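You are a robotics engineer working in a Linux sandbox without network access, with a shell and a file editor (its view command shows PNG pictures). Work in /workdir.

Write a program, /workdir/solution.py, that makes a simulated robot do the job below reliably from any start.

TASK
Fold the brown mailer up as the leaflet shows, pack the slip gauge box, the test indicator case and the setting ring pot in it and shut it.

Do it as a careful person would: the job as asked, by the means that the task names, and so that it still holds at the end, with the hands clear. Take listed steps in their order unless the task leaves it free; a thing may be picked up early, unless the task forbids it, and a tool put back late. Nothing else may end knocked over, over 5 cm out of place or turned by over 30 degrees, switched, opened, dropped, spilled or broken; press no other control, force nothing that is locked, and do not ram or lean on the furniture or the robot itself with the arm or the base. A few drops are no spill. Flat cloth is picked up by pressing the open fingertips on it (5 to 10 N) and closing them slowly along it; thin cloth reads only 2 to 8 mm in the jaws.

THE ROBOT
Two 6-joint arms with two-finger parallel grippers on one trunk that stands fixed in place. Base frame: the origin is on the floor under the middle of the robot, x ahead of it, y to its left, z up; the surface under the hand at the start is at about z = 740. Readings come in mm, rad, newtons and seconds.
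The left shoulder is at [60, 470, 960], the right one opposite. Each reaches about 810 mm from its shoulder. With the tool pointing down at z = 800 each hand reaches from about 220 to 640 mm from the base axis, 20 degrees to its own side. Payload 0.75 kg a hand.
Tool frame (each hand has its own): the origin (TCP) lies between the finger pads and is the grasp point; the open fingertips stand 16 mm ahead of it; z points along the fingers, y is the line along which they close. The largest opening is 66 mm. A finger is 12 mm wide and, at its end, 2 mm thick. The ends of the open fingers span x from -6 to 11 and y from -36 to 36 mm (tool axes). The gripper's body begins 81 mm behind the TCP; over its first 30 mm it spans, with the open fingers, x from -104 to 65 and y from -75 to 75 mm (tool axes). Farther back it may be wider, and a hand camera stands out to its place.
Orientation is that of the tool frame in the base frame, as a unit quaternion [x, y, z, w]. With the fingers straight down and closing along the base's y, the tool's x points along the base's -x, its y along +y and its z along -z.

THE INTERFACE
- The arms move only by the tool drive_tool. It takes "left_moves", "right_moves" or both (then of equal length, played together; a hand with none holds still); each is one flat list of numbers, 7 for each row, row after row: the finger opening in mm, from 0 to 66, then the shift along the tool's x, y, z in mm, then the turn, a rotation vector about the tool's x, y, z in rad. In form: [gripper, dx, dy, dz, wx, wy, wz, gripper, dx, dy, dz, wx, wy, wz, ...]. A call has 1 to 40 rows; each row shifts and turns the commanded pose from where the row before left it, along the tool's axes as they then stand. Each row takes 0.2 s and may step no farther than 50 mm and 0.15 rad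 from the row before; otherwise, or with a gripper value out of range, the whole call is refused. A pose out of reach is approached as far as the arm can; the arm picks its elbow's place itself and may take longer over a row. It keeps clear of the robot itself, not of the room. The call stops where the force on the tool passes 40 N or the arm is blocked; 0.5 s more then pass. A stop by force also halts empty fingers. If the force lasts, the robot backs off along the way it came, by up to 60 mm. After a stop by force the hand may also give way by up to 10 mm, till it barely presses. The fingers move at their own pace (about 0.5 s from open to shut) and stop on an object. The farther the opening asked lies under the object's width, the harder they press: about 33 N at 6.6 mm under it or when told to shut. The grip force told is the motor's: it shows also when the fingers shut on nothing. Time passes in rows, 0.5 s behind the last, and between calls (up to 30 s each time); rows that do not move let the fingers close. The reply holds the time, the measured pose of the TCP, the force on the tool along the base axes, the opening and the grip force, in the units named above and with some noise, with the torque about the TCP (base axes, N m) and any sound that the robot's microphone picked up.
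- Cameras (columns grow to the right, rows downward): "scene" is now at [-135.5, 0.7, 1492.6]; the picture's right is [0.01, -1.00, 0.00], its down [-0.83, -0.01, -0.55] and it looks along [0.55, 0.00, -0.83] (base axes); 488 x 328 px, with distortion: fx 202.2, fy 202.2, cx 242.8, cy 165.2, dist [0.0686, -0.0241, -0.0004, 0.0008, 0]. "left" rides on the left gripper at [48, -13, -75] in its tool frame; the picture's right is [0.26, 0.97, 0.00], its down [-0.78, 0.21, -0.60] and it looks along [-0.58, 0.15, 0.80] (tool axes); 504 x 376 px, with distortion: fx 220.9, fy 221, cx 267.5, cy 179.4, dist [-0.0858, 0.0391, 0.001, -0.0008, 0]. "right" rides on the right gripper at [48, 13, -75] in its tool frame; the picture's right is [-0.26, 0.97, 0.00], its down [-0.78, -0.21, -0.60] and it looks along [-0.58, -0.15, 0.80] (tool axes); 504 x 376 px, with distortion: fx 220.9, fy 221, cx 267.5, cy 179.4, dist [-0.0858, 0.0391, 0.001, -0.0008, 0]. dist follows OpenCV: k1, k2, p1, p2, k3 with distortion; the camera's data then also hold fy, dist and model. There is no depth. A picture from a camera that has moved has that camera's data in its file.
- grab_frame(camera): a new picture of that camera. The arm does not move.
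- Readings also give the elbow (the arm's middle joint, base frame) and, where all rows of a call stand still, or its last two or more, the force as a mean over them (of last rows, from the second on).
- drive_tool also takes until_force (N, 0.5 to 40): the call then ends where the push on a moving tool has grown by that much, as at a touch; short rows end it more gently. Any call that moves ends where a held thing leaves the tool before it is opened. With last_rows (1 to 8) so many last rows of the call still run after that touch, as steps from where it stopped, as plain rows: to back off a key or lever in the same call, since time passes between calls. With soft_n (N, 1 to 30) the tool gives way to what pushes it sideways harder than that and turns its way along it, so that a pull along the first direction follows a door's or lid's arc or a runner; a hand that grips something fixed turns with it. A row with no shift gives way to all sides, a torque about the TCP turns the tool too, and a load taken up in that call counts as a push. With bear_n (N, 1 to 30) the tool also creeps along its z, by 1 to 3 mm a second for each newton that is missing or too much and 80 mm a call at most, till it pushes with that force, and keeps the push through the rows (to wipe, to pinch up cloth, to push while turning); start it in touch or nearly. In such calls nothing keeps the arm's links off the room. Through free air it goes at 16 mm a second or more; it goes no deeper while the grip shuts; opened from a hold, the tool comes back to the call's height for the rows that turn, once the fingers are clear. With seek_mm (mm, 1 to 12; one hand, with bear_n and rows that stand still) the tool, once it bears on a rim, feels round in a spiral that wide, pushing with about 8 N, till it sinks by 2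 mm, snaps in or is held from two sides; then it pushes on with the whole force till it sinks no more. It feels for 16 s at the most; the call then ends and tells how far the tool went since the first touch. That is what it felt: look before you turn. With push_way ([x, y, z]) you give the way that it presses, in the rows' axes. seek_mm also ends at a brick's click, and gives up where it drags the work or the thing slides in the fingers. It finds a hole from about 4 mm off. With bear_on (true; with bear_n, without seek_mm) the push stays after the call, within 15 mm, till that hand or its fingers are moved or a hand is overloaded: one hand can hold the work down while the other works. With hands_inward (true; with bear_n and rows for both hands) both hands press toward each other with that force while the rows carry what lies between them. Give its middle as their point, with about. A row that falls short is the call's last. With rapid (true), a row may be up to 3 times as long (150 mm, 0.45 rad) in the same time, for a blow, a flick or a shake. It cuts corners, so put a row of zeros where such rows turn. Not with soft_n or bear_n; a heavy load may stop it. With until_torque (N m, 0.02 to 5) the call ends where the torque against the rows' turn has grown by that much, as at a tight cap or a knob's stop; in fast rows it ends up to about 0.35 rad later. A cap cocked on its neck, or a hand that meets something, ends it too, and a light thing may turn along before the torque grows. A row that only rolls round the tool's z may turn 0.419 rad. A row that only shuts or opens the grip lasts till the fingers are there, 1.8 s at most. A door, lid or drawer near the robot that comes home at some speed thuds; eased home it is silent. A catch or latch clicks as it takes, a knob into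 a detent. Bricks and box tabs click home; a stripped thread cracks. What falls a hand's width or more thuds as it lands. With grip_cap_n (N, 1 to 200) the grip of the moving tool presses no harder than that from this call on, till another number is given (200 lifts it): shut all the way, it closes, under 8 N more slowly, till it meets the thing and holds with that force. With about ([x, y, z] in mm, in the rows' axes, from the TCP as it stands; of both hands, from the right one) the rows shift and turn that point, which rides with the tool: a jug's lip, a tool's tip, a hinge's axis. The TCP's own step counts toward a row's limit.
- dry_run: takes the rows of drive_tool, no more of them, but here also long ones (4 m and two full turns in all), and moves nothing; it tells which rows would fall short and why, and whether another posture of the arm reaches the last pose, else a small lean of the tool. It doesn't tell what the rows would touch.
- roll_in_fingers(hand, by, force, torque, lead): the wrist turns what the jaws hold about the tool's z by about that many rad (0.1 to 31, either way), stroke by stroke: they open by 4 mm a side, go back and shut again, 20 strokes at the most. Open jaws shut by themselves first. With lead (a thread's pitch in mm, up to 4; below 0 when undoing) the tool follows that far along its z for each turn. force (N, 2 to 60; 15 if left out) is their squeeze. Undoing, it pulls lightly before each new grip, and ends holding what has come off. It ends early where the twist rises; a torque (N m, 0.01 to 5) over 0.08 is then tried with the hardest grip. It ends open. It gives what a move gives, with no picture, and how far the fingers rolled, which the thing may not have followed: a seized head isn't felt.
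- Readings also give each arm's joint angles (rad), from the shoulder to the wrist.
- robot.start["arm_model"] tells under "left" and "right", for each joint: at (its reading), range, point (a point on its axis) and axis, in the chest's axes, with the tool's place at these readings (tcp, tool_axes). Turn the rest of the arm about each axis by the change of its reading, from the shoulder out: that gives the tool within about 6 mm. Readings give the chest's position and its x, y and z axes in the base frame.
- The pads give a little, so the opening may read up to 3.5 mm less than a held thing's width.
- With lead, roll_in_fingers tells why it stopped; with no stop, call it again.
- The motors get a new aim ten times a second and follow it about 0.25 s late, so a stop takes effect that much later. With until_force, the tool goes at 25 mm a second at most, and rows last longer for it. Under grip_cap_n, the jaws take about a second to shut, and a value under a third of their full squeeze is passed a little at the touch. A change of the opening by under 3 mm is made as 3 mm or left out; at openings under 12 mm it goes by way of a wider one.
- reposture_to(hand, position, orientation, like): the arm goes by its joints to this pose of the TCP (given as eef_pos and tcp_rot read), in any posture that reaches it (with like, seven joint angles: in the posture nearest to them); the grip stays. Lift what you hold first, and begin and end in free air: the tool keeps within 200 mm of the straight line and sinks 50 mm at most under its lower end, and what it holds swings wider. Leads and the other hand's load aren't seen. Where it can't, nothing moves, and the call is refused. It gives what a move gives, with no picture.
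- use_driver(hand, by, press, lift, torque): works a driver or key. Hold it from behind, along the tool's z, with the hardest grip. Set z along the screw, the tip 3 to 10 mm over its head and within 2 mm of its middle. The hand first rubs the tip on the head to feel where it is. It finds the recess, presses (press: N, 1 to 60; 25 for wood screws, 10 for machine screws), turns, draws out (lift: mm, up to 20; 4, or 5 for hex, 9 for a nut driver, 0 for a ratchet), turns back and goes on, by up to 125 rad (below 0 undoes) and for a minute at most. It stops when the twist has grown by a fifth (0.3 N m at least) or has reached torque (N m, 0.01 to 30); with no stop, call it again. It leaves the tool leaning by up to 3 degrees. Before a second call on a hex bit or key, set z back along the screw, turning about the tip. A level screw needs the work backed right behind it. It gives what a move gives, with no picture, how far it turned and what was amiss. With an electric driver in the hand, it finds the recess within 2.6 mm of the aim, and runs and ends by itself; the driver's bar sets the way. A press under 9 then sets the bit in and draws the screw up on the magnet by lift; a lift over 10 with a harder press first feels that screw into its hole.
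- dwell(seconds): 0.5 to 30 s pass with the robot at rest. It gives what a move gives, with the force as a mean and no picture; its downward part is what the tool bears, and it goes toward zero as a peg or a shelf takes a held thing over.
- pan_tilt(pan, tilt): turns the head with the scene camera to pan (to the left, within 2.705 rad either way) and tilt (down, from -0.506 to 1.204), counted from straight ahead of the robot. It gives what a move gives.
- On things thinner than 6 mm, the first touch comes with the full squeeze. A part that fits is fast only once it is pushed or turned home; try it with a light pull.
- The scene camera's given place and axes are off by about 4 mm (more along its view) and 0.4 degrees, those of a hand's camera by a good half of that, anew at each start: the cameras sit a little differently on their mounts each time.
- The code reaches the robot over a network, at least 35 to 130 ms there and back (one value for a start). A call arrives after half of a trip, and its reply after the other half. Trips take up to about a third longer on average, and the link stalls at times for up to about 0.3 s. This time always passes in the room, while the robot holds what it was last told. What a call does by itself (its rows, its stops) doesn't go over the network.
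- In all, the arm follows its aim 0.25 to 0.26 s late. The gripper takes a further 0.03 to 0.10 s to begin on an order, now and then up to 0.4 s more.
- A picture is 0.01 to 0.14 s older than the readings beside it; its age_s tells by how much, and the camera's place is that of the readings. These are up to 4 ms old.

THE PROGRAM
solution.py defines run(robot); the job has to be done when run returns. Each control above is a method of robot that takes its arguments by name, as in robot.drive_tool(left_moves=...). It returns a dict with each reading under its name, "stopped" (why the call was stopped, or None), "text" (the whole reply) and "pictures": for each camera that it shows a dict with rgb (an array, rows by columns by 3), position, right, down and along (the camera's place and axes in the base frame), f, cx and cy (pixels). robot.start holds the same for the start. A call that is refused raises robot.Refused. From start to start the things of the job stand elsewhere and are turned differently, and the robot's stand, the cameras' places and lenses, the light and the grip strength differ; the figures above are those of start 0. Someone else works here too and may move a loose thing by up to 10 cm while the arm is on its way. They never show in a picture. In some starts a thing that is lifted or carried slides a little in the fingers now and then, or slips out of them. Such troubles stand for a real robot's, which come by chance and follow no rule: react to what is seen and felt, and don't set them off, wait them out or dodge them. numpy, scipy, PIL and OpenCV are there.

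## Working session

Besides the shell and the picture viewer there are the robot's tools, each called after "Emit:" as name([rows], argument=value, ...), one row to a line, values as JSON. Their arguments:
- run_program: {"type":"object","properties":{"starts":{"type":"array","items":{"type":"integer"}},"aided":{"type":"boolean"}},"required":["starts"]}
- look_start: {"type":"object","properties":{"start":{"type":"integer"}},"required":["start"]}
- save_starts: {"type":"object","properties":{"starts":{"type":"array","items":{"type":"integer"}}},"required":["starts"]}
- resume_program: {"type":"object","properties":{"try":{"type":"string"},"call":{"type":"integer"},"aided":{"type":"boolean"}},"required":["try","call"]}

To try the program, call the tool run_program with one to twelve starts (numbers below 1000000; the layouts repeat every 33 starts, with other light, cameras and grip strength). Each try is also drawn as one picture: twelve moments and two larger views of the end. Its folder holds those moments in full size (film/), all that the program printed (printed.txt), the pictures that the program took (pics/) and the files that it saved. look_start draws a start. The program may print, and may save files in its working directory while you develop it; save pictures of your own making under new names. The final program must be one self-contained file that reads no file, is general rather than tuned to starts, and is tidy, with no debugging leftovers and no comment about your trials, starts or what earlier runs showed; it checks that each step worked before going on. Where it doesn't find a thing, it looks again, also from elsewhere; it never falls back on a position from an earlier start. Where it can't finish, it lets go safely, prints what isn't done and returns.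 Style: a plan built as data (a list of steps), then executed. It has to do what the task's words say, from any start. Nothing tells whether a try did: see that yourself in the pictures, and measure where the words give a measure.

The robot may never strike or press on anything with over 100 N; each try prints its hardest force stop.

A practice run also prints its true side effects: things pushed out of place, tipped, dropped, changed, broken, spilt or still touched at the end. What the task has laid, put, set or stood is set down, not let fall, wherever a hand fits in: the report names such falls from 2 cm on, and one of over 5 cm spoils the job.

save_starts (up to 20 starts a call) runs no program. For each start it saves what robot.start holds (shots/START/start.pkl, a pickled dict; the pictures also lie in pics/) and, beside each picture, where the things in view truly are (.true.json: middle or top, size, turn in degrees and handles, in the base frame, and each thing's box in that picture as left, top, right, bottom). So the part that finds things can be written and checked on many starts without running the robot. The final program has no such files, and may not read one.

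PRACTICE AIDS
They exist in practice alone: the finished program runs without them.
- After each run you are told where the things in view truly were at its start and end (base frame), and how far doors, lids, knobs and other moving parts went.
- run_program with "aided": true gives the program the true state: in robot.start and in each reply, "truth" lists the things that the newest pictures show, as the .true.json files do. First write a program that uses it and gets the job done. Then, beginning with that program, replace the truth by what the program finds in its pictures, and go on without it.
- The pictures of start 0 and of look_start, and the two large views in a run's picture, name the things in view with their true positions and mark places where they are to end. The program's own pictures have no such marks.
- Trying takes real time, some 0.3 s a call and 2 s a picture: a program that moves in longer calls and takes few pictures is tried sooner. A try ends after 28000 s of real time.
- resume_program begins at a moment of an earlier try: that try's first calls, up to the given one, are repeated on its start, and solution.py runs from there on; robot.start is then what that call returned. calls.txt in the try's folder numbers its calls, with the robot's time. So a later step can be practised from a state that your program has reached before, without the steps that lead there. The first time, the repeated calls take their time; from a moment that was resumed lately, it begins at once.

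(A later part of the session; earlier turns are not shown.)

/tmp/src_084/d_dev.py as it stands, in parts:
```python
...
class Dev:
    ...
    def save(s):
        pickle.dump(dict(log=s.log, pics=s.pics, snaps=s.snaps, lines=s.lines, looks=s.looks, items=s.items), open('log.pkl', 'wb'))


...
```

```bash
cd /workdir; cat src/p7_pack.py
```

```text
# -------------------------------------------------------------------------------------- packing it

PACKING_SITE = vec(394, -15, -90)
# Its size and its label's (see block), its ranges of warmth and greenness, and where and how far
# rolled inward it is set down in the box.
Item = namedtuple('Item', 'name size label warmth greenness spot roll')
ITEMS = (Item('slip gauge box', (72, 42, 20, 4), (50, 14, 0, 0), (0.28, 2), (-0.35, 0.25), (55, 3), -18),
         Item('test indicator case', (66, 46, 21, 5), (40, 20, 0, 0), (0.4, 3), (-3, -0.4), (-53, 3), 18),
         Item('setting ring pot', (42, 42, 21, 21), (22, 22, 0, 11), (-3, -0.35), (-0.4, 0.4), (2, -3), 0))


def shift_box(job, site):
    """Pushes the box sideways to a site between the open fingers of both hands."""
    def side(arm, x, z):
        return aim((x, 0, z), 180, 45, side=-arm.side)

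    def squeezing(share, force):
        place = job.local(between(job.rig.frame, on_bench(*site), share))
        return {arm: Way(place @ side(arm, 98, 20), force * arm.side * place[:3, 0]) for arm in job.arms}
    for arm in job.arms:
        arm.travel(side(arm, 140, 55), 66)
    job.glance(job.left)
    job.rig.move({arm: [side(arm, 118, 22), side(arm, 106, 20)] for arm in job.arms}, step=12)
    ways = [squeezing(share, 6) for share in np.linspace(0, 1, 6)]
    job.rig.move({arm: [way[arm] for way in ways] for arm in job.arms}, step=12)
    job.place = site
    DEV.st('shifted', job.left)  #dev
    job.rig.move({arm: [side(arm, 118, 22), side(arm, 140, 55)] for arm in job.arms})


def centre_box(job):
    """Takes the box by its front wall as long as the lid's flaps leave room for a hand there."""
    upright = job.angles['lid'] < 10 and job.angles['tuck'] < 20
    (carry if upright else shift_box)(job, PACKING_SITE)


def find_item(job, item, view, guess, distance):
    """The place of a thing by its colour and its white label, and how clear it is."""
    colour = (cv2.inRange(view.warmth, *item.warmth) & cv2.inRange(view.greenness, *item.greenness)) / 255
    pale = (soft(abs(view.warmth - 0.05), 0.28, 0.18) * soft(abs(view.greenness), 0.25, 0.15)
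            * (view.light > 0.5 * np.percentile(view.light, 75)))
    free = on_map(np.minimum(job.support + 40, job.clutter + 20), view.ground()) > 0
    layers = ((block(item.size, 6, TRAY_FLOOR), -0.5), (block(item.size, 0, TRAY_FLOOR), 1),
              (block(item.label, 0, TRAY_FLOOR + item.size[2]), -2))
    yaws = range(0, 180, 10) if item.roll else [0]
    DEV.item(job, item, view, guess, distance, seek_layers(view, (colour - pale) * free, layers, guess, distance, yaws, 2))  #dev
    return seek_layers(view, (colour - pale) * free, layers, guess, distance, yaws, 2)


def locate(job, item):
    """Looks for a thing with the left hand's camera: on the tray, then elsewhere on the bench."""
    tray, home, box = (vec(*place[:2], BENCH) for place in (job.tray, job.tray_home, job.place))
    for target in (tray - 30 * X, box - 45 * X, (tray + box) / 2, tray + 110 * X, home - 70 * X, home + 90 * X):
        T = viewpoint(job.left, target, 0, 85, 0, 330)
        if T is not None:
            job.left.travel(job.local(T), 66)
            job.rig.wait(0.5)
            place, clearness = find_item(job, item, job.view(job.left), target, 230)
            if clearness > 0.33:
                return place
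    return None


def at_its_spot(job, item, place):
    x, y, yaw = place_of(job.local(on_bench(*place))) - (*item.spot, 90)
    if not item.roll:
        return abs(x) < 20 and abs(y) < 22
    return abs(x) < 8 and abs(y) < 12 and abs(wrap(yaw, 180)) < 10


def carrying_path(job, item, place):
    """The poses of the hand from the grasp of a thing, low over the bench, to its spot in the box."""
    arm, width, grasp = job.left, item.size[1], aim(9.5 * UP, 90, 62)
    spot = vec(item.spot[0] + (0, 3, -3)[job.attempt % 3], item.spot[1], CARD)
    down = shifted(hinged(np.sign(item.roll) * width / 2 * X, Y, item.roll) @ grasp, spot)
    inward = 3 * np.sign(item.roll) * X
    above = shifted(down, inward + (0, -14, 68))

    def path(choice):
        lying = job.local(on_bench(*place[:2], place[2] + choice[0]))
        poses = [shifted(lying @ hinged(12 * UP, Y, choice[1]) @ grasp, z * UP) for z in (TRAY_FLOOR, 72)]
        if poses[0][0, 3] < -150:
            via = between(poses[1], above, 0.7)
            poses.append(pose(via[:3, :3], (-150, -45, via[2, 3])))
        return [*poses, above, shifted(down, inward + 26 * UP), down]

    def ease(choice):
        poses = path(choice)[:-2]
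        poses = [between(a, b, share) for a, b in zip(poses, poses[1:]) for share in (0, 0.25, 0.5, 0.75, 1)]
        joints = [arm.solve(job.rig.frame @ T) for T in poses]
        if min(map(arm.margin, joints)) < 0.08 or np.abs(np.diff(joints, axis=0)).max() > 0.8:
            return -np.inf
        balls = vec(*(arm.balls(q, width + 16) for q in joints))
        fingers = (job.mailer_distance(balls[0, :8, :3] + 12 * UP) - balls[0, :8, 3]).min()
        stand = (stand_distance(balls[0, :, :3]) - balls[0, :, 3]).min()
        room = min(job.rig.room(balls[:, 8:]).min(), 3 * fingers + 12, stand - 16, 12)
        return room - abs(choice[1]) / 4 - abs(joints[0][3]) - np.abs(joints[0] - joints[-1]).max()
    choice = max(itertools.product((-90, 90) if item.roll else range(0, 360, 30), (0, -15, 15)), key=ease)
    if np.isinf(ease(choice)):
        raise Setback(f'the {item.name} is out of reach')
    DEV.say('grasp', choice, '%.0f' % ease(choice))  #dev
    return path(choice)


def pick_up(job, item, place):
    """Grips a thing after a close look at it; gives the path on which it is to be carried."""
    arm, width = job.left, item.size[1]
    grasp = carrying_path(job, item, place)[0]
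    arm.travel(shifted(grasp, 80 * UP - 25 * unit(grasp[:3, 2] * (1, 1, 0))), 66)
    job.rig.wait(0.5)
    place, clearness = find_item(job, item, job.view(arm), place, 36)
    path = carrying_path(job, item, place)
    if clearness < 0.33:
        raise Setback(f'the {item.name} is not where it was')
    arm.travel(shifted(path[0], 55 * UP), width + 18)
    arm.move(shifted(path[0], 22 * UP))
    arm.learn()
    arm.move(path[0], step=10)
    if arm.held_up > 7 or abs(arm.set_grip(0) - width + 1) > 3.5:
        raise Setback(f'the {item.name} is not between the fingers')
    DEV.st('grip', arm)  #dev
    return path


def pack(job, item):
    """Takes a thing from where it lies and sets it down in the box, or else back where it was."""
    arm, width = job.left, item.size[1]
    job.stand_aside(job.right)
    place = locate(job, item)
    if place is None:
        raise Setback(f'the {item.name} is not in sight')
    if not at_its_spot(job, item, place):
        path = pick_up(job, item, place)
        try:
            arm.move(*path[1:-2], carrying=True, step=24)
            job.glance(arm)
            arm.move(path[-2], carrying=True)
            arm.learn(0.8 * (arm.held_up < 7))
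            arm.move(shifted(path[-1], -UP), step=8, carrying=True)
            DEV.st('down', arm)  #dev
            if arm.width < width - 5 or arm.held_up > 9:
                raise Setback(f'the {item.name} has not come down at its spot')
        except Setback:
            if arm.width > width - 5:
                arm.move(shifted(arm.goal, (path[1] - arm.goal)[2, 3] * UP), *path[2:-3], path[1], path[0], step=15)
            raise
        arm.set_grip(width + 5)
        inward = np.sign(item.roll) * X
        arm.move(shifted(path[-1], 4 * inward + 20 * UP), shifted(path[-1], 20 * inward + (0, -45, 110)))
        job.rig.wait(0.5)
        place, clearness = find_item(job, item, job.view(arm), apply(job.rig.frame, (*item.spot, 0)), 36)
        DEV.say('item', apply(inverse(DEV.place()), DEV.truth[item.name]['centre']), wrap(DEV.truth[item.name]['yaw'] - place_of(DEV.place())[2] - 90, 180), DEV.truth[item.name].get('tilt'), loud=True) if DEV.truth else 0  #dev
        if clearness < 0.3 or not at_its_spot(job, item, place):
            raise Setback(f'the {item.name} is not seen at its spot')
    job.notes.add(item.name)


# ------------------------------------------------------------------------------------- shutting it

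def fold_tuck(job):
    """Creases the tuck flap between the fingers, while the other hand holds the lid by its side."""
    arm, holder, lid = job.right, job.left, job.angles['lid']

    def hold(*args, **options):
        return at_flap(flap_frame(job, -1, lid, 170), 15, -1, *args, **options)

    def flap(*args, **options):
        return at_flap(flap_frame(job, 0, lid), 30, -1, *args, **options)
    start = job.angles['tuck']
    holder.travel(hold(75, 18, 36).pose, 36)
    job.glance(holder)
    holder.move(hold(-12, 18, 36))
    pinch(holder, 'the lid')
    holder.move(hold(-12, force=-6 * UP))
    DEV.st('hold', holder)  #dev
    arm.travel(flap(62, 18, 36, start).pose, 36)
    arm.move(flap(12, 18, 36, start))
    pinch(arm, 'the tuck flap')
    job.rig.move({holder: [hold(-12, force=vec(0, 2, -6))],
                  arm: [flap(12, turn=a) for a in np.linspace(start, 92, 8)]})
    DEV.st('p92', arm)  #dev
    job.rig.wait(5)
    arm.move(*(flap(12, turn=a) for a in (80, 65, 54)))
    arm.set_grip(30)
    arm.move(flap(70, 15, 30, 54))
    holder.move(hold(-12))
    holder.set_grip(24)
    holder.move(hold(65, 12, 24))
    job.angles['tuck'] = 52


def on_lid(job, angle, y, gap=0, force=0):
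    """The right hand's shut fingers on the sloping lid, at a given y."""
    frame = job.frames(lid=angle)['lid']
    point = apply(frame, (20, 109.5, 0))
    point = point + frame[:3, 1] * (y - point[1]) / frame[1, 1] + gap * UP
    T = aim(ZERO, 190, 45)
    corner = max((vec(x, w, 16) for x in (-2, 8) for w in (-2, 2)), key=lambda c: T[:3, :3] @ c @ frame[:3, 2])
    return Way(shifted(T, point - apply(T, corner)), -force * UP)


def fold_wings(job):
    """Creases the lid and both wings, and lowers the lid so that the wings stay inside the walls."""
    def both(path, **options):
        job.rig.move({arm: path(-arm.side) for arm in job.arms}, **options)

    def wing(s, lid, *args, y=168, lean=15, **options):
        return at_flap(flap_frame(job, s, lid, y), -lean * s, -s, *args, **options)

    def sweep(s, lid, angle, force=None):
        """The inside finger, come round to the wing's outside, wedges it toward the other finger."""
        r, d = 32, ramp(angle, (0, 45, 90, 150), (8, 4, 1.5, 2))
        u, n = r * cos(angle) + d * sin(angle), r * sin(angle) - d * cos(angle)
        if force is None:
            force = flap_frame(job, s, lid)[:3, :3] @ vec(-sin(angle), 0, cos(angle)) * 3 * soft(angle, 60, 80)
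        grip = ramp(angle, (0, 70, 102, 112), (10, n + 17, n + 17, n + 4))
        return wing(s, lid, u, n, grip, force=force, y=180, lean=22)

    def leave(s):
        return [wing(s, 46, u, n, 38, y=180, lean=22) for u, n in ((0, 30), (20, 28), (50, 28))]

    def bend(angles):
        lid = 2 if max(angles.values()) > 90 else 10
        both(lambda s: [wing(s, lid, 12, turn=a) for a in np.linspace(bent[s], angles[s], 7)[1:]])
        bent.update(angles)

    def lower(angle, force):
        job.right.move(on_lid(job, angle, -5, 0, force), step=10)
        DEV.st('lower', job.right)  #dev
        if job.right.held_up > 8:
            job.angles.update({'lid': 14, 'left wing': 62, 'right wing': 62})
            raise Setback('a wing has caught on its wall')
    start = job.angles['lid']
    bent = {s: job.angles[f'{SIDES[s]} wing'] for s in SIDES}
    for arm in job.arms:
        arm.travel(shifted(wing(-arm.side, start, 100, 22, 44, bent[-arm.side]).pose, 30 * UP), 44, wrist=-1)
    job.glance(job.left)
    both(lambda s: [wing(s, start, u, 22, 44, bent[s]) for u in (60, 12)])
    both(lambda s: [wing(s, start, 12, turn=bent[s])], settle=4)
    if not all(0.7 < arm.width < 6 for arm in job.arms):
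        raise Setback('a wing is not between the fingers')
    DEV.st('pinch', job.left)  #dev
    if max(bent.values()) < 20:
        both(lambda s: [wing(s, a, 12, force=vec(0, -soft(a, 10, 16), -5)) for a in (start, 8, 16, 24, 32, 20, 10)])
    DEV.st('L10', job.left)  #dev
    for s in SIDES:
        bend({s: 108, -s: 60})
        job.rig.wait(SETTING_TIME)
        DEV.st('p108', job.arms[s > 0])  #dev
        bend({s: 60, -s: 60})
    both(lambda s: [wing(s, 10, 12, 12, 24, 60)], settle=2)
    both(lambda s: [wing(s, 10, 60, 12, 24, 60), wing(s, 10, 64, 12, 24, 30), wing(s, 10, 46, 18, 24)])
    DEV.st('off', job.left)  #dev
    both(lambda s: [sweep(s, 10, a) for a in (55, 65, 75, 90, 102, 112)])
    DEV.st('w112', job.left)  #dev
    both(lambda s: [sweep(s, a, 112, vec(-3 * s, -1, -2)) for a in (15, 25, 35, 46)])
    DEV.st('L46', job.left)  #dev
    job.angles.update({'lid': 46, 'left wing': 100, 'right wing': 100})
    job.right.move(*leave(1))
    job.right.travel(on_lid(job, 46, -5, 35).pose, 0, wrist=-1)
    lower(46, 2)
    job.left.move(*leave(-1), shifted(leave(-1)[-1].pose, vec(-60, -30, 30)))
    for angle in (56, 72):
        lower(angle, 3)
    job.rig.wait(3)
    DEV.st('pushed', job.right)  #dev
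    job.right.move(on_lid(job, 55, -5, 0, 1), on_lid(job, 42, -5), on_lid(job, 40, -5, 40))
    job.angles.update({'lid': 40, 'left wing': 88, 'right wing': 88})


def shut_lid(job):
    """Steers the tuck flap behind the front wall with one finger and closes the lid with the other."""
    arm, backstop = job.left, job.right
    lid, tuck = job.angles['lid'], job.angles['tuck']

    def behind(y, z, force=0):
        T = tool(ZERO, heading(180, 52) - np.tan(np.radians(12)) * Y, -Y)
        return Way(with_finger(T, -UP, 60, vec(28, y, z)), -force * UP)

    def fork(dip):
        return tool(ZERO, heading(90, dip) + 0.3 * X, -X)

    def steer(a, b, r, grip, gap=0):
        """The front finger on the tuck flap, with the lid at the angle a and the flap at b."""
        frames = job.frames(lid=a, tuck=b)
        point = apply(frames['tuck'], (0, 219 + r, -gap))
        push = ramp(b, (tuck, 92), (0, 175)) / r
        weight = max(0, ramp(a, (40, 70), (20, 220)) - push * (r + 109.5 * cos(b))) / 75 * (grip < 45)
        force = frames['tuck'][:3, :3] @ vec(0, ramp(b, (60, 100), (-0.4, 0)), 1) * push
        T = with_finger(fork(ramp(b, (50, 105), (86, 76))), -Y, grip, point)
        return Way(shifted(T, T[:3, 2]), force + frames['lid'][:3, 2] * weight, grip)

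    def close(a, grip, dip, force, gap=0):
        frame = job.frames(lid=a)['lid']
        return Way(with_finger(fork(dip), Y, grip, apply(frame, (0, 182, -gap))), force * frame[:3, 2], grip)
    backstop.travel(behind(78, 60).pose, 60)
    arm.travel(shifted(steer(lid, tuck, 32, 50, 25).pose, 20 * UP), 50)
    job.glance(arm)
    backstop.move(behind(72, 20), behind(66, 8), step=20)
    backstop.learn()
    backstop.move(behind(62, 6), behind(62, 0), behind(62, 0, 10), step=4)
    arm.move(steer(lid, tuck, 32, 50, 10))
    arm.learn()
    DEV.st('stop', backstop)  #dev
    top = max(lid + 2, 50)
    for b in np.linspace(tuck, 104, 5):
        arm.move(steer(ramp(b, (tuck, 76), (lid, top)), b, 32, 50), step=10)
        DEV.st('t%.0f' % b, arm)  #dev
        arm.learn(0.5)
    arm.move(Way(arm.goal, job.rig.frame[:3, :3].T @ arm.force), grip=38, settle=2)
    for a, b in ((52, 116), (58, 116), (64, 116), (69, 114), (73, 110)):
        if a > lid:
            arm.move(steer(a, b, 38 * cos(a - 14) / sin(b), 38), step=10)
            DEV.st('%d/%d' % (a, b), arm)  #dev
            arm.learn(0.5)
    arm.trim = np.zeros(6)
    arm.move(close(74, 46, 76, 2.5), close(76, 56, 78, 3))
    DEV.st('away', arm)  #dev
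    for a, force in ((82, 4), (87, 5), (90, 8), (90, 12)):
        arm.move(close(a, 56, 80, force), settle=2)
        DEV.st('L%d' % a, arm)  #dev
    job.rig.wait(SETTING_TIME)
    if arm.held_up < 7.5:
        job.notes.add('lid pressed home')
    job.rig.move({arm: [close(90, 56, 80, 0), close(90, 56, 80, 0, 80)], backstop: [behind(62, 0), behind(78, 60)]})
    job.angles.update(lid=91, tuck=88)


def in_trays_way(job):
    """How far the box has to go to the right, so that the tray can come back."""
    box = apply(job.rig.frame, block((200, 116, 0, 0)))
    return box[:, 1].max() + 35 - tray_outline(job.tray_home)[:, 1].min()


def clear_tray_home(job):
    shift_box(job, vec(PACKING_SITE[0], job.place[1] - in_trays_way(job) - 10, -90))
```

```bash
cd /workdir; sed -n 486,530p runs/084_start106/calls.txt | cut -c1-200; ls runs/084_start106/pics | grep png | tail -32; ls runs/084_start106/film runs/084_start106
```

```text
486 841.0 s grab_frame
487 841.1 s grab_frame
488 841.1 s grab_frame
489 842.8 s drive_tool
490 845.9 s reposture_to
491 846.9 s drive_tool
492 850.0 s reposture_to
493 850.0 s grab_frame
494 851.6 s drive_tool
495 853.4 s drive_tool
496 856.6 s drive_tool
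497 861.0 s drive_tool
498 869.6 s dwell
499 872.6 s drive_tool
500 875.6 s drive_tool
501 884.2 s dwell
502 887.2 s drive_tool
503 888.6 s drive_tool
504 891.6 s drive_tool
505 894.1 s drive_tool
506 896.1 s drive_tool
507 897.2 s drive_tool
508 900.9 s drive_tool
509 902.2 s drive_tool
510 904.3 s drive_tool
511 905.1 s drive_tool
512 906.1 s drive_tool
513 907.3 s drive_tool
514 910.8 s dwell
515 912.2 s drive_tool
516 913.4 s drive_tool
517 917.1 s reposture_to
518 918.1 s drive_tool
519 921.1 s reposture_to
520 922.1 s dwell
521 922.2 s grab_frame
522 922.3 s grab_frame
523 922.4 s grab_frame
524 927.8 s drive_tool
525 929.7 s drive_tool
526 930.8 s dwell
527 930.8 s grab_frame
528 930.9 s grab_frame
529 931.0 s grab_frame
530 937.8 s drive_tool
443_left.png
447_scene.png
448_left.png
449_right.png
453_left.png
456_left.png
462_scene.png
468_left.png
472_scene.png
473_left.png
474_right.png
478_left.png
481_left.png
487_scene.png
493_left.png
497_scene.png
498_left.png
499_right.png
501_scene.png
519_scene.png
520_left.png
521_right.png
526_scene.png
555_scene.png
556_left.png
557_right.png
561_scene.png
562_left.png
563_right.png
567_scene.png
568_left.png
569_right.png
runs/084_start106:
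calls.txt
film
film.png
log.pkl
pics
printed.txt
solution.py

runs/084_start106/film:
00_0s.png
01_71s.png
02_131s.png
03_241s.png
04_370s.png
05_447s.png
06_575s.png
07_669s.png
08_774s.png
09_841s.png
10_922s.png
11_948s.png
```

```bash
cd /workdir; cat src/p8_plan.py; cat src/p5_job.py
```

```text
# ---------------------------------------------------------------------------------------- the plan

# What is done, how it is told that it is done, the creases that it may turn, the steps that must
# still hold when it is tried, and how often it may be tried.
Step = namedtuple('Step', 'title act done creases needs tries', defaults=((), (), 4))
FOR_WALLS = Step('turn the box to face the robot', lambda job: carry(job, wall_site(job)),
                 lambda job: near(job.place, wall_site(job), 45, 10), ['front'])
FOR_PACKING = Step('bring the box to the middle', centre_box, lambda job: near(job.place, PACKING_SITE, 22, 5))
TRAY_ASIDE = Step('slide the tray aside', lambda job: move_tray(job, job.tray_away),
                  lambda job: near(job.tray, job.tray_away, 20, 20))
FLAT = Step('slide the blank between the hands', drag_blank,
            lambda job: near(job.place, job.flat_site, 14, 5), tries=10)
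FOR_BACK = Step('bring the blank back between the hands', lambda job: carry(job, job.flat_site),
                lambda job: near(job.place, job.flat_site, 24, 7), ['front'])


def least(job, *creases):
    return min(job.angles[name] for name in creases)


def ears(s):
    creases = named(s, 'front ear', 'back ear')
    return Step(f'fold the {SIDES[s]} ears in', lambda job: fold_ears(job, s),
                lambda job: least(job, *creases) > 78, ['front', 'back', *creases], [FOR_WALLS])


def wall(s):
    return Step(f'roll the {SIDES[s]} wall and lock it', lambda job: roll_wall(job, s),
                lambda job: f'{SIDES[s]} wall' in job.notes and job.angles[f'{SIDES[s]} outer'] > 80,
                ['front', 'back', *named(s, 'outer', 'top', 'inner')], [FOR_WALLS, ears(s)])


def packing(item):
    return Step(f'pack the {item.name}', lambda job: pack(job, item), lambda job: item.name in job.notes,
                needs=[FOR_PACKING])


LID_PARTS = ['lid', 'tuck', 'left wing', 'right wing']
WINGS = Step('fold the wings in and lower the lid', fold_wings,
             lambda job: job.angles['lid'] > 30 and least(job, 'left wing', 'right wing') > 76,
             LID_PARTS, [FOR_PACKING], 3)
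PLAN = [
    Step('find the things', Job.survey, lambda job: 'charted' in job.notes),
    Step('get to know the arms', Job.calibrate, lambda job: len(job.rounds) > 0),
    Step('find the things more exactly', Job.survey, lambda job: 'charted exactly' in job.notes),
    TRAY_ASIDE,
    FLAT,
    Step('get to know the arms at the site', Job.calibrate, lambda job: len(job.rounds) > 1),
    Step('break the front and back creases', open_up,
         lambda job: job.angles['front'] > 28 and job.angles['back'] > 14, ['front', 'back', 'lid'], tries=3),
    Step('stand the back wall up', raise_back, lambda job: job.angles['back'] > 80,
         ['back', 'lid', 'left back ear', 'right back ear'], [FOR_BACK], 3),
    FOR_WALLS,
    ears(-1),
    ears(1),
    wall(1),
    wall(-1),
    FOR_PACKING,
    Step('draw the tray out from under the stand', draw_tray_out,
         lambda job: tray_outline(job.tray)[:, 0].min() > UNDER_STAND + 20),
    *map(packing, ITEMS),
    TRAY_ASIDE,
    Step('crease the tuck flap', fold_tuck, lambda job: job.angles['tuck'] > 38, ['lid', 'tuck'], [FOR_PACKING]),
    WINGS,
    Step('shut the lid', shut_lid, lambda job: 'lid pressed home' in job.notes and least(job, 'lid', 'tuck') > 78,
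         LID_PARTS, [FOR_PACKING, WINGS]),
    Step("clear the tray's place", clear_tray_home, lambda job: in_trays_way(job) < 5),
    Step('slide the tray back', lambda job: move_tray(job, job.tray_home),
         lambda job: near(job.tray, job.tray_home, 20, 10)),
]


class Unfinished(Exception):
    """A step has failed as often as it may."""


def carry_out(job, step):
    for attempt in range(step.tries):
        if step.done(job):
            return
        for needed in step.needs:
            carry_out(job, needed)
        DEV.begin(job, step, attempt)  #dev
        job.attempt = attempt
        try:
            step.act(job)
        except Setback as setback:
            print(f'{step.title}: {setback}')
            DEV.trouble(job)  #dev
            job.back_off()
        if job.rounds:
            job.look(step.creases)
    if not step.done(job):
        raise Unfinished(step.title)


def run(robot):
    job = Job(robot)
    for index, step in enumerate(PLAN):
        if DEV.skip(job, index): continue  #dev
        try:
            carry_out(job, step)
        except (Setback, Unfinished) as trouble:
            job.back_off()
            print(f'Stopped ({trouble}). Not done: ' + '; '.join(step.title for step in PLAN[index:]))
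            return
    print('The mailer is folded, packed and shut.')


# ---------------------------------------------------------------------------- what the robot knows

TRAY = (260, 140, 14, 12)
TRAY_LAYERS = ((block(TRAY, 20), -1), (block(TRAY), 1), (block(TRAY, -25), 0.15))
TRAY_FLOOR = 4
UNDER_STAND = 152       # flat things may go this far under the robot's stand
LEAFLET_WIDTH, LEAFLET_HEIGHT = 420, 270
FINGER_HULL = vec(*((x, y, z) for xs, ys, z in (((-2, 8), (0, 2), 16), ((-22, 17), (0, 22), -32),
                                                ((-31, 21), (0, 27), -55)) for x in xs for y in ys))
MAP = bench_grid((500, 0), 900, 4)
# Each: the swing from the shoulder's line, the tool's dip and roll, and the camera's distance.
SURVEY_VIEWS = ((0, 75, 0, 340), (-40, 60, -70, 330), (0, 88, -130, 300), (40, 60, -30, 330),
                (40, 75, 70, 280), (0, 88, 130, 300), (-40, 55, 60, 330), (-60, 65, 0, 300))
LOOK_VIEWS = ((-20, 62, 0, 330), (10, 75, 0, 350), (-40, 65, 0, 300))
# How unsure an arm's joint offsets and its camera's mount are, and the least error of a sighting.
ARM_SPREAD = np.r_[np.radians([0.8, 0.5, 0.5, 2.3, 1.6, 2.8]), np.full(3, 1.8), np.radians(np.full(3, 0.25))]
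SIGHTING_NOISE = np.diag(np.repeat([0.3, 0.0014], 3) ** 2)
Sighting = namedtuple('Sighting', 'arm joints round camera weights')


def viewpoint(arm, target, swing, dip, roll, distance):
    """A pose from which the hand's camera sees a point past the fingers, or None."""
    way = target - arm.shoulder
    for less in range(0, 50, 5):
        T = aim(ZERO, np.degrees(np.arctan2(way[1], way[0])) + swing * arm.side * (1 - less / 60),
                dip - less, roll * arm.side)
        ray = T[:3, :3] @ unit(vec(-0.245, 0.06 * arm.side, 0.966))
        T = shifted(T, target - distance * ray - apply(T, arm.lens_mount[:3, 3]))
        q = arm.solve(T)
        if arm.margin(q) > 0.1 and q[2] > 0.75 and T[2, 3] > BENCH + 110 and q[4] > 0.25:
            return T
    return None


def on_map(image, points):
    cells = (points[..., :2] - MAP[0, 0, :2]) / 4
    return ndimage.map_coordinates(image, np.moveaxis(cells, -1, 0), order=1, mode='nearest')


def distance_map(taken):
    return 4 * (ndimage.distance_transform_edt(~taken) - ndimage.distance_transform_edt(taken))


def footprint(shapes):
    image = np.zeros(MAP.shape[:2], np.uint8)
    for shape in shapes:
        paint(MAP, shape, 1, image)
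    return image > 0


class Job:
    """The robot with what it knows of the bench and the things on it."""

    def __init__(self, robot):
        self.rig = Rig(robot)
        self.left, self.right = self.arms = self.rig.arms
        self.angles = dict.fromkeys(CREASES, 0.0)
        self.creased = set()            # the creases that have been worked on
        self.gains = {name: white_balance(picture) for name, picture in robot.start['pictures'].items()}
        self.head_error = np.zeros(6)
        self.sightings, self.rounds = [], []
        self.leaflet = self.tray = self.tray_home = self.tray_away = self.flat_site = None
        self.clutter = self.support = None      # maps of the distance from things and from the bench's edge
        self.notes = set()              # what was felt or heard to be done
        self.attempt = 0

    @property
    def place(self):
        return place_of(self.rig.frame)

    @place.setter
    def place(self, place):
        self.rig.frame = on_bench(*place)

    def local(self, T):
        return inverse(self.rig.frame) @ T

    def frames(self, **angles):
        return folded({**self.angles, **angles})

    def mailer_distance(self, points):
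        return card_distance(folded(self.angles, self.rig.frame), points)

    def leaflet_distance(self, points):
        p = apply(inverse(on_bench(*self.leaflet)), points)
        p[..., 0] -= 0.2 * np.clip(p[..., 2], 0, LEAFLET_HEIGHT)
        return norm(p - np.clip(p, (0, -LEAFLET_WIDTH / 2, 0), (200, LEAFLET_WIDTH / 2, LEAFLET_HEIGHT)))

    def depth(self, y):
        """How far ahead the leaflet's foot is at a given y."""
        return self.leaflet[0] - (y - self.leaflet[1]) * np.tan(np.radians(self.leaflet[2]))

    def view(self, arm=None):
        """A new picture from a hand's camera, or else from the head's."""
        name = arm.name if arm else 'scene'
        picture = self.rig.call('grab_frame', camera=name)['pictures'][name]
        if not arm:
            return View(picture, self.gains[name], moved_by(camera_of(picture), self.head_error), (2, 0.2))
        joints = arm.solve(camera_of(picture) @ inverse(arm.lens_mount), arm.q)
        joints = arm.reading() if joints is None else joints
        hand = arm.forward(joints + arm.offsets)
        view = View(picture, self.gains[name], hand @ arm.lens_mount @ arm.mount_error, (0.8, 0.2))
        view.joints = joints
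        for k in (-1, 1):
            view.hide(apply(hand, (FINGER_HULL + Y * arm.width / 2) * (1, k, 1)), 5)
        return view

    def survey(self):
        """Finds the blank, the tray, the leaflet and the free part of the bench from the head."""
        for arm in self.arms:
            arm.jump(arm.solve(aim((330, 560 * arm.side, 1020), 15 * arm.side, 85)))
        pan, tilt = ((0, 0.88), (-0.2, 0.98), (0.2, 0.8))[self.attempt % 3]
        self.rig.call('pan_tilt', pan=pan, tilt=tilt)
        self.rig.wait(1)
        view = self.view()
        place, _ = seek_mailer(view, {}, vec(420, -150), 350, range(-180, 180, 6))
        blank = fit_rim([view], place, {}, np.r_[20, 20, 10, np.zeros(len(CREASES))], (4, 3, 2, 2))
        blue = view.sample(np.float32(view.warmth < -0.4), MAP) > 0.5
        surface = MAP[ndimage.binary_opening(blue, np.ones((3, 3)), iterations=8)]
        if len(surface) < 3000:
            raise Setback('the bench is not in sight')
        self.support = distance_map(~footprint([cv2.convexHull(np.float32(surface[:, :2]))[:, 0]]))
        other = off_bench(view)
        tray, clearness = seek_layers(view, other * (on_map(self.support, view.ground()) > 0), TRAY_LAYERS,
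                                      vec(400, 150), 260, range(0, 180, 8), 7)
        DEV.say('survey', tray, '%.2f' % clearness, DEV.truth.get('outgoing tray', {}).get('centre'), loud=True)  #dev
        if blank.shares[0] < 0.6 or clearness < 0.5:
            raise Setback('the blank or the tray is not in sight')

        def foot(place):
            strip = vec((0, -1, 0), (1, -1, 0), (1, 1, 0), (0, 1, 0))
            return [(apply(place, strip * (60, LEAFLET_WIDTH / 2 + 25, 0) - 30 * X), -1),
                    (apply(place, strip * (30, LEAFLET_WIDTH / 2, 0)), 1)]
        bright = view.light > np.percentile(view.light, 70)
        self.leaflet, _ = view.seek(np.where(bright, other, -1), foot, vec(620, -100), 280, range(-30, 31, 2), 5)
        loose = footprint([*outlines(folded({}, on_bench(*blank.place))),
                           view.outline(apply(on_bench(*tray), block(TRAY)))])
        glare = bright & (view.warmth < 0.05)
        things = (view.sample(np.float32(other * ~glare), MAP) > 0) & (self.support > 45)
        things = ndimage.binary_opening(things & (distance_map(loose) > 16), np.ones((3, 2)))
        things |= self.leaflet_distance(MAP) == 0
        self.clutter = distance_map(np.maximum.accumulate(things))
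        self.place, self.tray, self.tray_home = blank.place, tray, tray
        self.flat_site, self.tray_away = flat_site(self), tray_parking(self, UNDER_STAND, 290)
        self.rig.obstacles = [self.mailer_distance, self.leaflet_distance]
        self.notes.add('charted exactly' if self.rounds else 'charted')

    def calibrate(self):
        """Shows the flat blank to both hands' cameras from many sides, and sets the arms right by it."""
        found = []
        for arm in self.arms:
            for option in SURVEY_VIEWS:
                T = viewpoint(arm, apply(self.rig.frame, 30 * Y), *option)
                try:
                    if T is None:
                        continue
                    arm.travel(self.local(T), 66)
                except Setback:
                    continue
                self.rig.wait(0.5)
                view = self.view(arm)
                view.slack = np.repeat([15, 0.045], 3)
                fit = fit_rim([view], self.place, {}, np.zeros(3 + len(CREASES)), (28, 20, 14, 9, 6, 4, 3, 3))
                if fit.shares[0] > 0.55 and fit.count > 70:
                    noise = np.linalg.inv(fit.information[-6:, -6:]) / 4 + SIGHTING_NOISE
                    weights = np.linalg.cholesky(np.linalg.inv(noise)).T
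                    found.append(Sighting(arm, view.joints, len(self.rounds), fit.cameras[0], weights))
                DEV.say('cal', arm.name, option, '%.2f' % fit.shares[0], fit.count)  #dev
            self.withdraw(arm)
        fewest = min(sum(sighting.arm is arm for sighting in found) for arm in self.arms)
        if len(found) < 7 or self.rounds and fewest < 4:
            raise Setback('the blank is hardly seen from the hands')
        self.sightings += found
        self.rounds.append(self.place)
        self.adjust()
        view = self.view()
        view.camera, view.slack = moved_by(view.camera, -self.head_error), np.repeat([6, 0.008], 3)
        better = fit_rim([view], self.place, {}, np.zeros(3 + len(CREASES)), (6, 4, 3, 2, 2)).cameras[0]
        self.head_error = np.r_[(better - view.camera)[:3, 3], turn_of(better @ inverse(view.camera))]

    def adjust(self):
        """Finds the joint offsets and camera mounts that agree best with all sightings."""
        spread = np.r_[ARM_SPREAD, ARM_SPREAD, np.tile([10, 10, 1], len(self.rounds))]

        def errors(guess):
            values = guess * spread
            for arm, own in zip(self.arms, values[:24].reshape(2, 12)):
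                arm.offsets, arm.mount_error = own[:6], twist(own[9:], own[6:9])
            places = self.rounds + values[24:].reshape(-1, 3)
            self.place, result = places[-1], [guess]
            for arm, joints, index, seen, weights in self.sightings:
                camera = (on_bench(*self.rounds[index]) @ inverse(on_bench(*places[index]))
                          @ arm.forward(joints + arm.offsets) @ arm.lens_mount @ arm.mount_error)
                result.append(weights @ np.r_[(camera - seen)[:3, 3], turn_of(camera @ inverse(seen))])
            return np.concatenate(result)
        plain = optimize.least_squares(errors, np.zeros(len(spread)), method='lm', max_nfev=150).x
        errors(optimize.least_squares(errors, plain, loss='soft_l1', f_scale=2, max_nfev=6).x)
        DEV.say('adjust', 'n %d rms %.2f' % (len(self.sightings), errors(plain)[len(spread):].std()), *(np.degrees(a.offsets) for a in self.arms), self.place - place_of(DEV.place()), loud=True)  #dev

    def withdraw(self, arm, variant=0):
        """Takes a hand to where its camera sees the mailer from its own side."""
        target = apply(self.rig.frame, (0, 20, 30))
        poses = (viewpoint(arm, point, *option) for option in LOOK_VIEWS[variant:] + LOOK_VIEWS[:variant]
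                 for point in (target, (target + vec(400, 100 * arm.side, 770)) / 2))
        T = next((T for T in poses if T is not None and T[1, 3] * arm.side > -130),
                 aim((330, 250 * arm.side, 1000), -40 * arm.side, 70))
        arm.travel(self.local(T), 66)
        if arm.adrift:
            arm.jump(arm.q + arm.offsets)

    def stand_aside(self, arm):
        arm.travel(self.local(aim((330, 560 * arm.side, 1020), 15 * arm.side, 85)), 66)

    def look(self, creases=()):
        """Finds the mailer's place and crease angles anew; the given creases may be at any angle."""
        self.creased.update(creases)
        for variant in range(len(LOOK_VIEWS)):
            try:
                for arm in sorted(self.arms, key=lambda arm: -arm.goal[2, 3]):
                    self.withdraw(arm, variant)
            except Setback:
                self.back_off()
                continue
            self.rig.wait(0.5)
            views = [self.view(), *map(self.view, self.arms)]
            if self.track(views, creases):
                return views
        raise Setback('the mailer cannot be made out')

    def match(self, views, place, creases):
        """The fit that is reached from a place, with the given creases tried at all angles."""
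        fixed = np.r_[12, 12, 4, np.zeros(len(CREASES))]
        fit = fit_rim(views, place, self.angles, fixed, (14, 9, 6, 4))
        angles = scan_creases(views, on_bench(*fit.place), self.angles, creases)
        loose = fixed + np.r_[0, 0, 0, [4 if name in self.creased else 0.3 for name in CREASES]]
        return fit_rim(views, fit.place, angles, loose, (8, 5, 3, 3))

    def track(self, views, creases):
        DEV.before(self, views, creases, 'look')  #dev
        fit = self.match(views, self.place, creases)
        if min(fit.shares) < 0.75:
            place, _ = seek_mailer(views[0], self.angles, self.place, 160, self.place[2] + np.arange(-45, 46, 5))
            fits = (fit, self.match(views, place, self.creased))
            fit = max(fits, key=lambda fit: agreement(views, folded(fit.angles, on_bench(*fit.place)), ALL_PANELS))
        DEV.after(self, fit)  #dev
        if np.median(fit.shares) < 0.65:
            return False
        self.place, self.angles = fit.place, fit.angles
        return True

    def glance(self, arm):
        """Makes sure, with the hand close by, that the mailer still lies where it did."""
        spread = np.r_[12, 12, 4, [3 if name in {'front', *self.creased} else 0.3 for name in CREASES]]
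        for camera in (None, arm):
            view = self.view(camera)
            fit = fit_rim([view], self.place, self.angles, spread, (6, 4, 3, 3))
            DEV.glance(self, [view], fit)  #dev
            if fit.shares[0] > 0.7 and fit.count > 25 and near(fit.place, self.place, 12, 6):
                return
        raise Setback('the mailer is not where it was')

    def back_off(self):
        """Takes the load off both hands, opens them a little and draws them back."""
        for arm in self.arms:
            arm.trim = np.zeros(6)
            start, back = arm.at, unit(np.maximum(-arm.at[:3, 2], (-1, -1, 0.3)))
            with contextlib.suppress(Setback):
                arm.move(start, grip=min(66, arm.width + 14 * (arm.width > 0.7)), settle=3)
            for way in (back, UP) if apply(start, TIP)[2] < 170 else ():
                with contextlib.suppress(Setback):
                    arm.move(shifted(start, 65 * way), step=15)
                    break
```

```bash
cd /workdir; cat dev/env.py | head -90; cat src/d_dev.py | head -120
```

```text
"""loads the src parts into the caller's namespace"""
import glob,pickle,json,sys,time,os
_src=''.join(open(f).read() for f in sorted(glob.glob('/workdir/src/p[0-9]_*.py')))+open('/workdir/src/d_dev.py').read()
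open('/tmp/_all.py','w').write(_src); exec(compile(_src,'/tmp/_all.py','exec')); print=_print
class Still:
    class Refused(Exception): pass
    def __init__(s,start): s.start=start
def shot(n):
    st=pickle.load(open(f'/workdir/shots/{n}/start.pkl','rb')); tr={}
    for c in ('left','right','scene'):
        for t in json.load(open(f'/workdir/shots/{n}/pics/000_{c}.true.json'))['things']: tr[t['name'].replace('brown mailer ','')]=t
    return st,tr
def runlog(name): return pickle.load(open(sorted(glob.glob(f'/workdir/runs/{name}'))[-1]+'/log.pkl','rb'))
def true_place(tr): t=tr['brown mailer']; return on_bench(*t['centre'][:2],t['yaw'])
def montage(ims,cols,path='/tmp/m.png',size=None):
    if size: ims=[cv2.resize(i,size,interpolation=cv2.INTER_AREA if size[0]<i.shape[1] else cv2.INTER_CUBIC) for i in ims]
    ims=list(ims)
    while len(ims)%cols: ims.append(ims[0]*0)
    cv2.imwrite(path,np.vstack([np.hstack(ims[i:i+cols]) for i in range(0,len(ims),cols)])[:,:,::-1])
def scene_pose(p): return pose(Rotation.from_matrix(np.c_[p['right'],p['down'],p['along']]).as_matrix(),p['position'])
def draw(view,frames,camera=None,sc=2,card=False,rgb=None):
    c0=view.camera; view.camera=c0 if camera is None else camera
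    im=np.uint8(np.clip(np.dstack([view.card*120+128]*3) if card else rgb,0,255)); im=cv2.resize(im,None,fx=sc,fy=sc,interpolation=cv2.INTER_CUBIC)
    ch,P,ac,bk=view.rim(frames)
    for (u,v),b in zip((view.pixels(P)+.5)*sc-.5,bk): cv2.circle(im,(int(u*16),int(v*16)),20,(0,255,0) if b else (255,0,0),-1,cv2.LINE_AA,4)
    view.camera=c0; return im
def plain(p): return cv2.undistort(p['rgb'],vec((p['f'],0,p['cx']),(0,p['fy'],p['cy']),(0,0,1)),vec(*p['dist']))
def reload_job(L,n):
    job=Job(Still(shot(6)[0])); DEV.restore(job,[s for s in L['snaps'] if s[0]<=n][-1][2]); return job
def hand_view(L,k,job):
    p=L['pics'][k]; arm=job.left if p['cam']=='left' else job.right
    r=[l for l in L['log'] if l[0]<p['n'] and 'left_eef_pos' in l[3]][-1][3]; job.rig.reply=r; arm.q=arm.reading()
    job.gains={p['cam']:gains_of(L,p['cam'])}; job.rig.call=lambda *a,**kw:dict(pictures={p['cam']:p}); return job.view(None if p['cam']=='scene' else arm)

WB=True
def gains_of(L,cam):
    if not WB: return np.float32([1,1,1])
    G=L.setdefault('G',{})
    if cam not in G: G[cam]=np.median([white_balance(p) for p in [p for p in L['pics'] if p['cam']==cam][:9]],0)
    return G[cam]


import pickle, time, traceback, base64, zlib
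np.set_printoptions(precision=1, suppress=True, linewidth=200)
TRUE = {'front': 'front wall', 'back': 'back wall', 'lid': 'lid', 'tuck': 'tuck flap'}
for _s in ('left', 'right'):
    TRUE.update({f'{_s} {a}': f'{_s} {b}' for a, b in (('front ear', 'front ear'), ('back ear', 'back ear'), ('wing', 'lid wing'), ('outer', 'outer wall'), ('top', 'wall top'), ('inner', 'inner wall'))})
SHORT = {k: ''.join(w[0] for w in k.split()) if ' ' in k else k[0].upper() for k in TRUE}


class Dev:
    def __init__(s):
        s.n = 0; s.log = []; s.pics = []; s.truth = {}; s.fresh = []; s.t0 = time.time(); s.snaps = []; s.stamp = {}; s.lines = []; s.looks = []; s.bias = np.zeros(3); s.index = 0; s.items = []

    def note(s, r):
        if r.get('truth'):
            s.fresh = [t['name'].replace('brown mailer ', '') for t in r['truth']]
            for n, t in zip(s.fresh, r['truth']): s.truth[n] = t; s.stamp[n] = s.n

    def say(s, *a, loud=False):
        s.lines.append((loud, f'{s.n} ' + ' '.join(map(str, a))))

    def called(s, rig, name, k, r):
        s.n += 1; s.note(r); s.rig = rig
        s.log.append((s.n, name, k, {a: b for a, b in r.items() if a != 'pictures'}, time.time() - s.t0, time.process_time()))
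        if name == 'grab_frame' and 'pictures' in r:
            s.pics.append(dict(r['pictures'][k['camera']], cam=k['camera'], n=s.n, tag=s.tag, truth=dict(s.truth), fresh=list(s.fresh), stamp=dict(s.stamp)))
    tag = ''; round = 0

    def place(s):
        t = s.truth.get('brown mailer'); return on_bench(*t['centre'][:2], t['yaw']) if t else s.rig.frame

    def angles(s, fresh=False):
        return {k: s.truth[n]['now'] for k, n in TRUE.items() if n in s.truth and (not fresh or n in s.fresh)}

    def st(s, tag, arm, tip=TIP):
        B = arm.rig.frame; P = inverse(B) @ on_bench(*place_of(s.place()) + s.bias); snd = [l for l in arm.rig.reply['text'].split('\n') if 'heard' in l]
        F = B[:3, :3].T @ vec(*arm.rig.reply[arm.name + '_wrist_force']); f = lambda v: ','.join('%.0f' % x for x in v)
        s.say(f" {tag} {arm.name[0]} {f(apply(arm.at, tip))} e{f(apply(arm.at, tip) - apply(arm.goal, tip))} F{f(F)} g{arm.width} box{f(place_of(P))} t{s.truth.get('brown mailer', {}).get('tilt')}", s.brief(s.angles(True)), *snd)

    def brief(s, A): return ' '.join(f'{SHORT[k]}={v:.0f}' for k, v in A.items() if abs(v) > 1.5)

    def state(s, job):
        d = {k: v for k, v in vars(job).items() if k not in ('rig', 'left', 'right', 'arms', 'sightings', 'clutter', 'support')}
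        return pickle.dumps(dict(job=d, frame=job.rig.frame, bias=s.bias, index=s.index, n=s.n, truth=s.truth,
            maps=[None if m is None else zlib.compress(np.packbits(m <= 0).tobytes()) for m in (job.clutter, job.support)],
            arms=[{k: v for k, v in vars(a).items() if k != 'rig'} for a in job.arms]))

    def restore(s, job, blob):
        d = pickle.loads(blob); vars(job).update(d['job']); job.rig.frame = d['frame']; s.bias = d['bias']; s.index = d['index']; s.n = d['n']; s.truth = dict(d['truth'], **s.truth)
        for a, v in zip(job.arms, d['arms']): vars(a).update(v)
        job.clutter, job.support = (distance_map(np.unpackbits(np.frombuffer(zlib.decompress(m), np.uint8))[:MAP.shape[0] * MAP.shape[1]].reshape(MAP.shape[:2]) > 0) for m in d['maps'])
        job.rig.obstacles = [job.mailer_distance, job.leaflet_distance]

    def begin(s, job, step, attempt):
        s.tag = step.title[:22]; s.say('==', step.title, attempt or '', 't=%.0f' % job.rig.reply['time_s'], loud=True); s.snaps.append((s.n, step.title, s.state(job)))

    def skip(s, job, index):
        if index == 0:
            s.note(job.rig.robot.start); s.rig = job.rig
            s.stop = STOP
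            if RESUME:
                blob, count, n = RESUME[min(RESUME, key=lambda t: abs(t - job.rig.reply['time_s']))]
                s.restore(job, zlib.decompress(base64.b64decode(blob))); s.n = n; s.stop = s.index + count
        if index < s.index or index >= s.stop: return True
        s.index = index

    def trouble(s, job):
        for a in job.arms: s.st('trouble', a)
        job.view(); job.view(job.left); job.view(job.right)

    def record(s, job, views, creases, kind):
        s.looks.append(dict(kind=kind, n=s.n, tag=s.tag, pics=list(range(len(s.pics) - len(views), len(s.pics))), cameras=[v.camera for v in views], slack=[v.slack for v in views],
            known=[zlib.compress(np.packbits(v.known > 0).tobytes()) for v in views], place=job.place, angles=dict(job.angles), creases=list(creases), creased=set(job.creased), notes=set(job.notes),
            true=(place_of(s.place()) + s.bias, s.angles()), truth=dict(s.truth), stamp=dict(s.stamp)))

    def before(s, job, views, creases, kind):
        if s.round != len(job.rounds) and not RESUME: s.bias = job.place - place_of(s.place()); s.round = len(job.rounds)
        s.record(job, views, creases, kind)
        if kind == 'look' and CHEAT: job.place = place_of(s.place()) + s.bias; job.angles.update(s.angles())

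    def after(s, job, fit):
        T = s.angles(); e = fit.place - place_of(s.place()) - s.bias; e[2] = wrap(e[2])
        s.say('look', fit.place, 'err', e, np.round(fit.shares, 2) * 100, s.brief(T), '| err', ' '.join(f'{SHORT[k]}={fit.angles[k] - v:.0f}' for k, v in T.items() if abs(fit.angles[k] - v) > 3), loud=True)

    def item(s, job, item, view, guess, distance, found):
        s.items.append((len(s.pics) - 1, item.name, view.camera, guess, distance, s.bias)); t = s.truth.get(item.name)
        if t: e = found[0] - vec(*t['centre'][:2], t['yaw']); e[2] = wrap(e[2], 180) * bool(item.roll)
        s.say('found', item.name[:4], found[0], '%.2f' % found[1], t and e, t and t.get('tilt'))

    def glance(s, job, views, fit):
        s.record(job, views, [], 'glance'); s.say('glance', fit.place - job.place, np.round(fit.shares, 2) * 100, fit.count, 'true', place_of(s.place()) + s.bias - job.place)

    def save(s):
        pickle.dump(dict(log=s.log, pics=s.pics, snaps=s.snaps, lines=s.lines, looks=s.looks, items=s.items), open('log.pkl', 'wb'))


DEV = Dev(); RESUME = None; STOP = 99; CHEAT = False
_print = print


def print(*a):
    DEV.say('!!', *a, loud=True)


_run = run


def run(robot):
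    try: _run(robot)
    except Exception: DEV.say(traceback.format_exc(), loud=True)
    finally:
        DEV.say('real %.0f s, cpu %.0f s, pics %d' % (time.time() - DEV.t0, time.process_time(), len(DEV.pics)), loud=True); DEV.save()
```

```bash
cd /workdir; python3 - <<'E'
from PIL import Image
import glob
d='runs/084_start106/pics/'
names=['497_scene','498_left','499_right','501_scene','519_scene','520_left','521_right','526_scene','555_scene','556_left','557_right','561_scene']
W,H=504,376
im=Image.new('RGB',(W*4,H*3))
for i,n in enumerate(names):
    im.paste(Image.open(d+n+'.png'),((i%4)*W,(i//4)*H))
im.save('/tmp/m.png')
E
```

```text
(no output)
```

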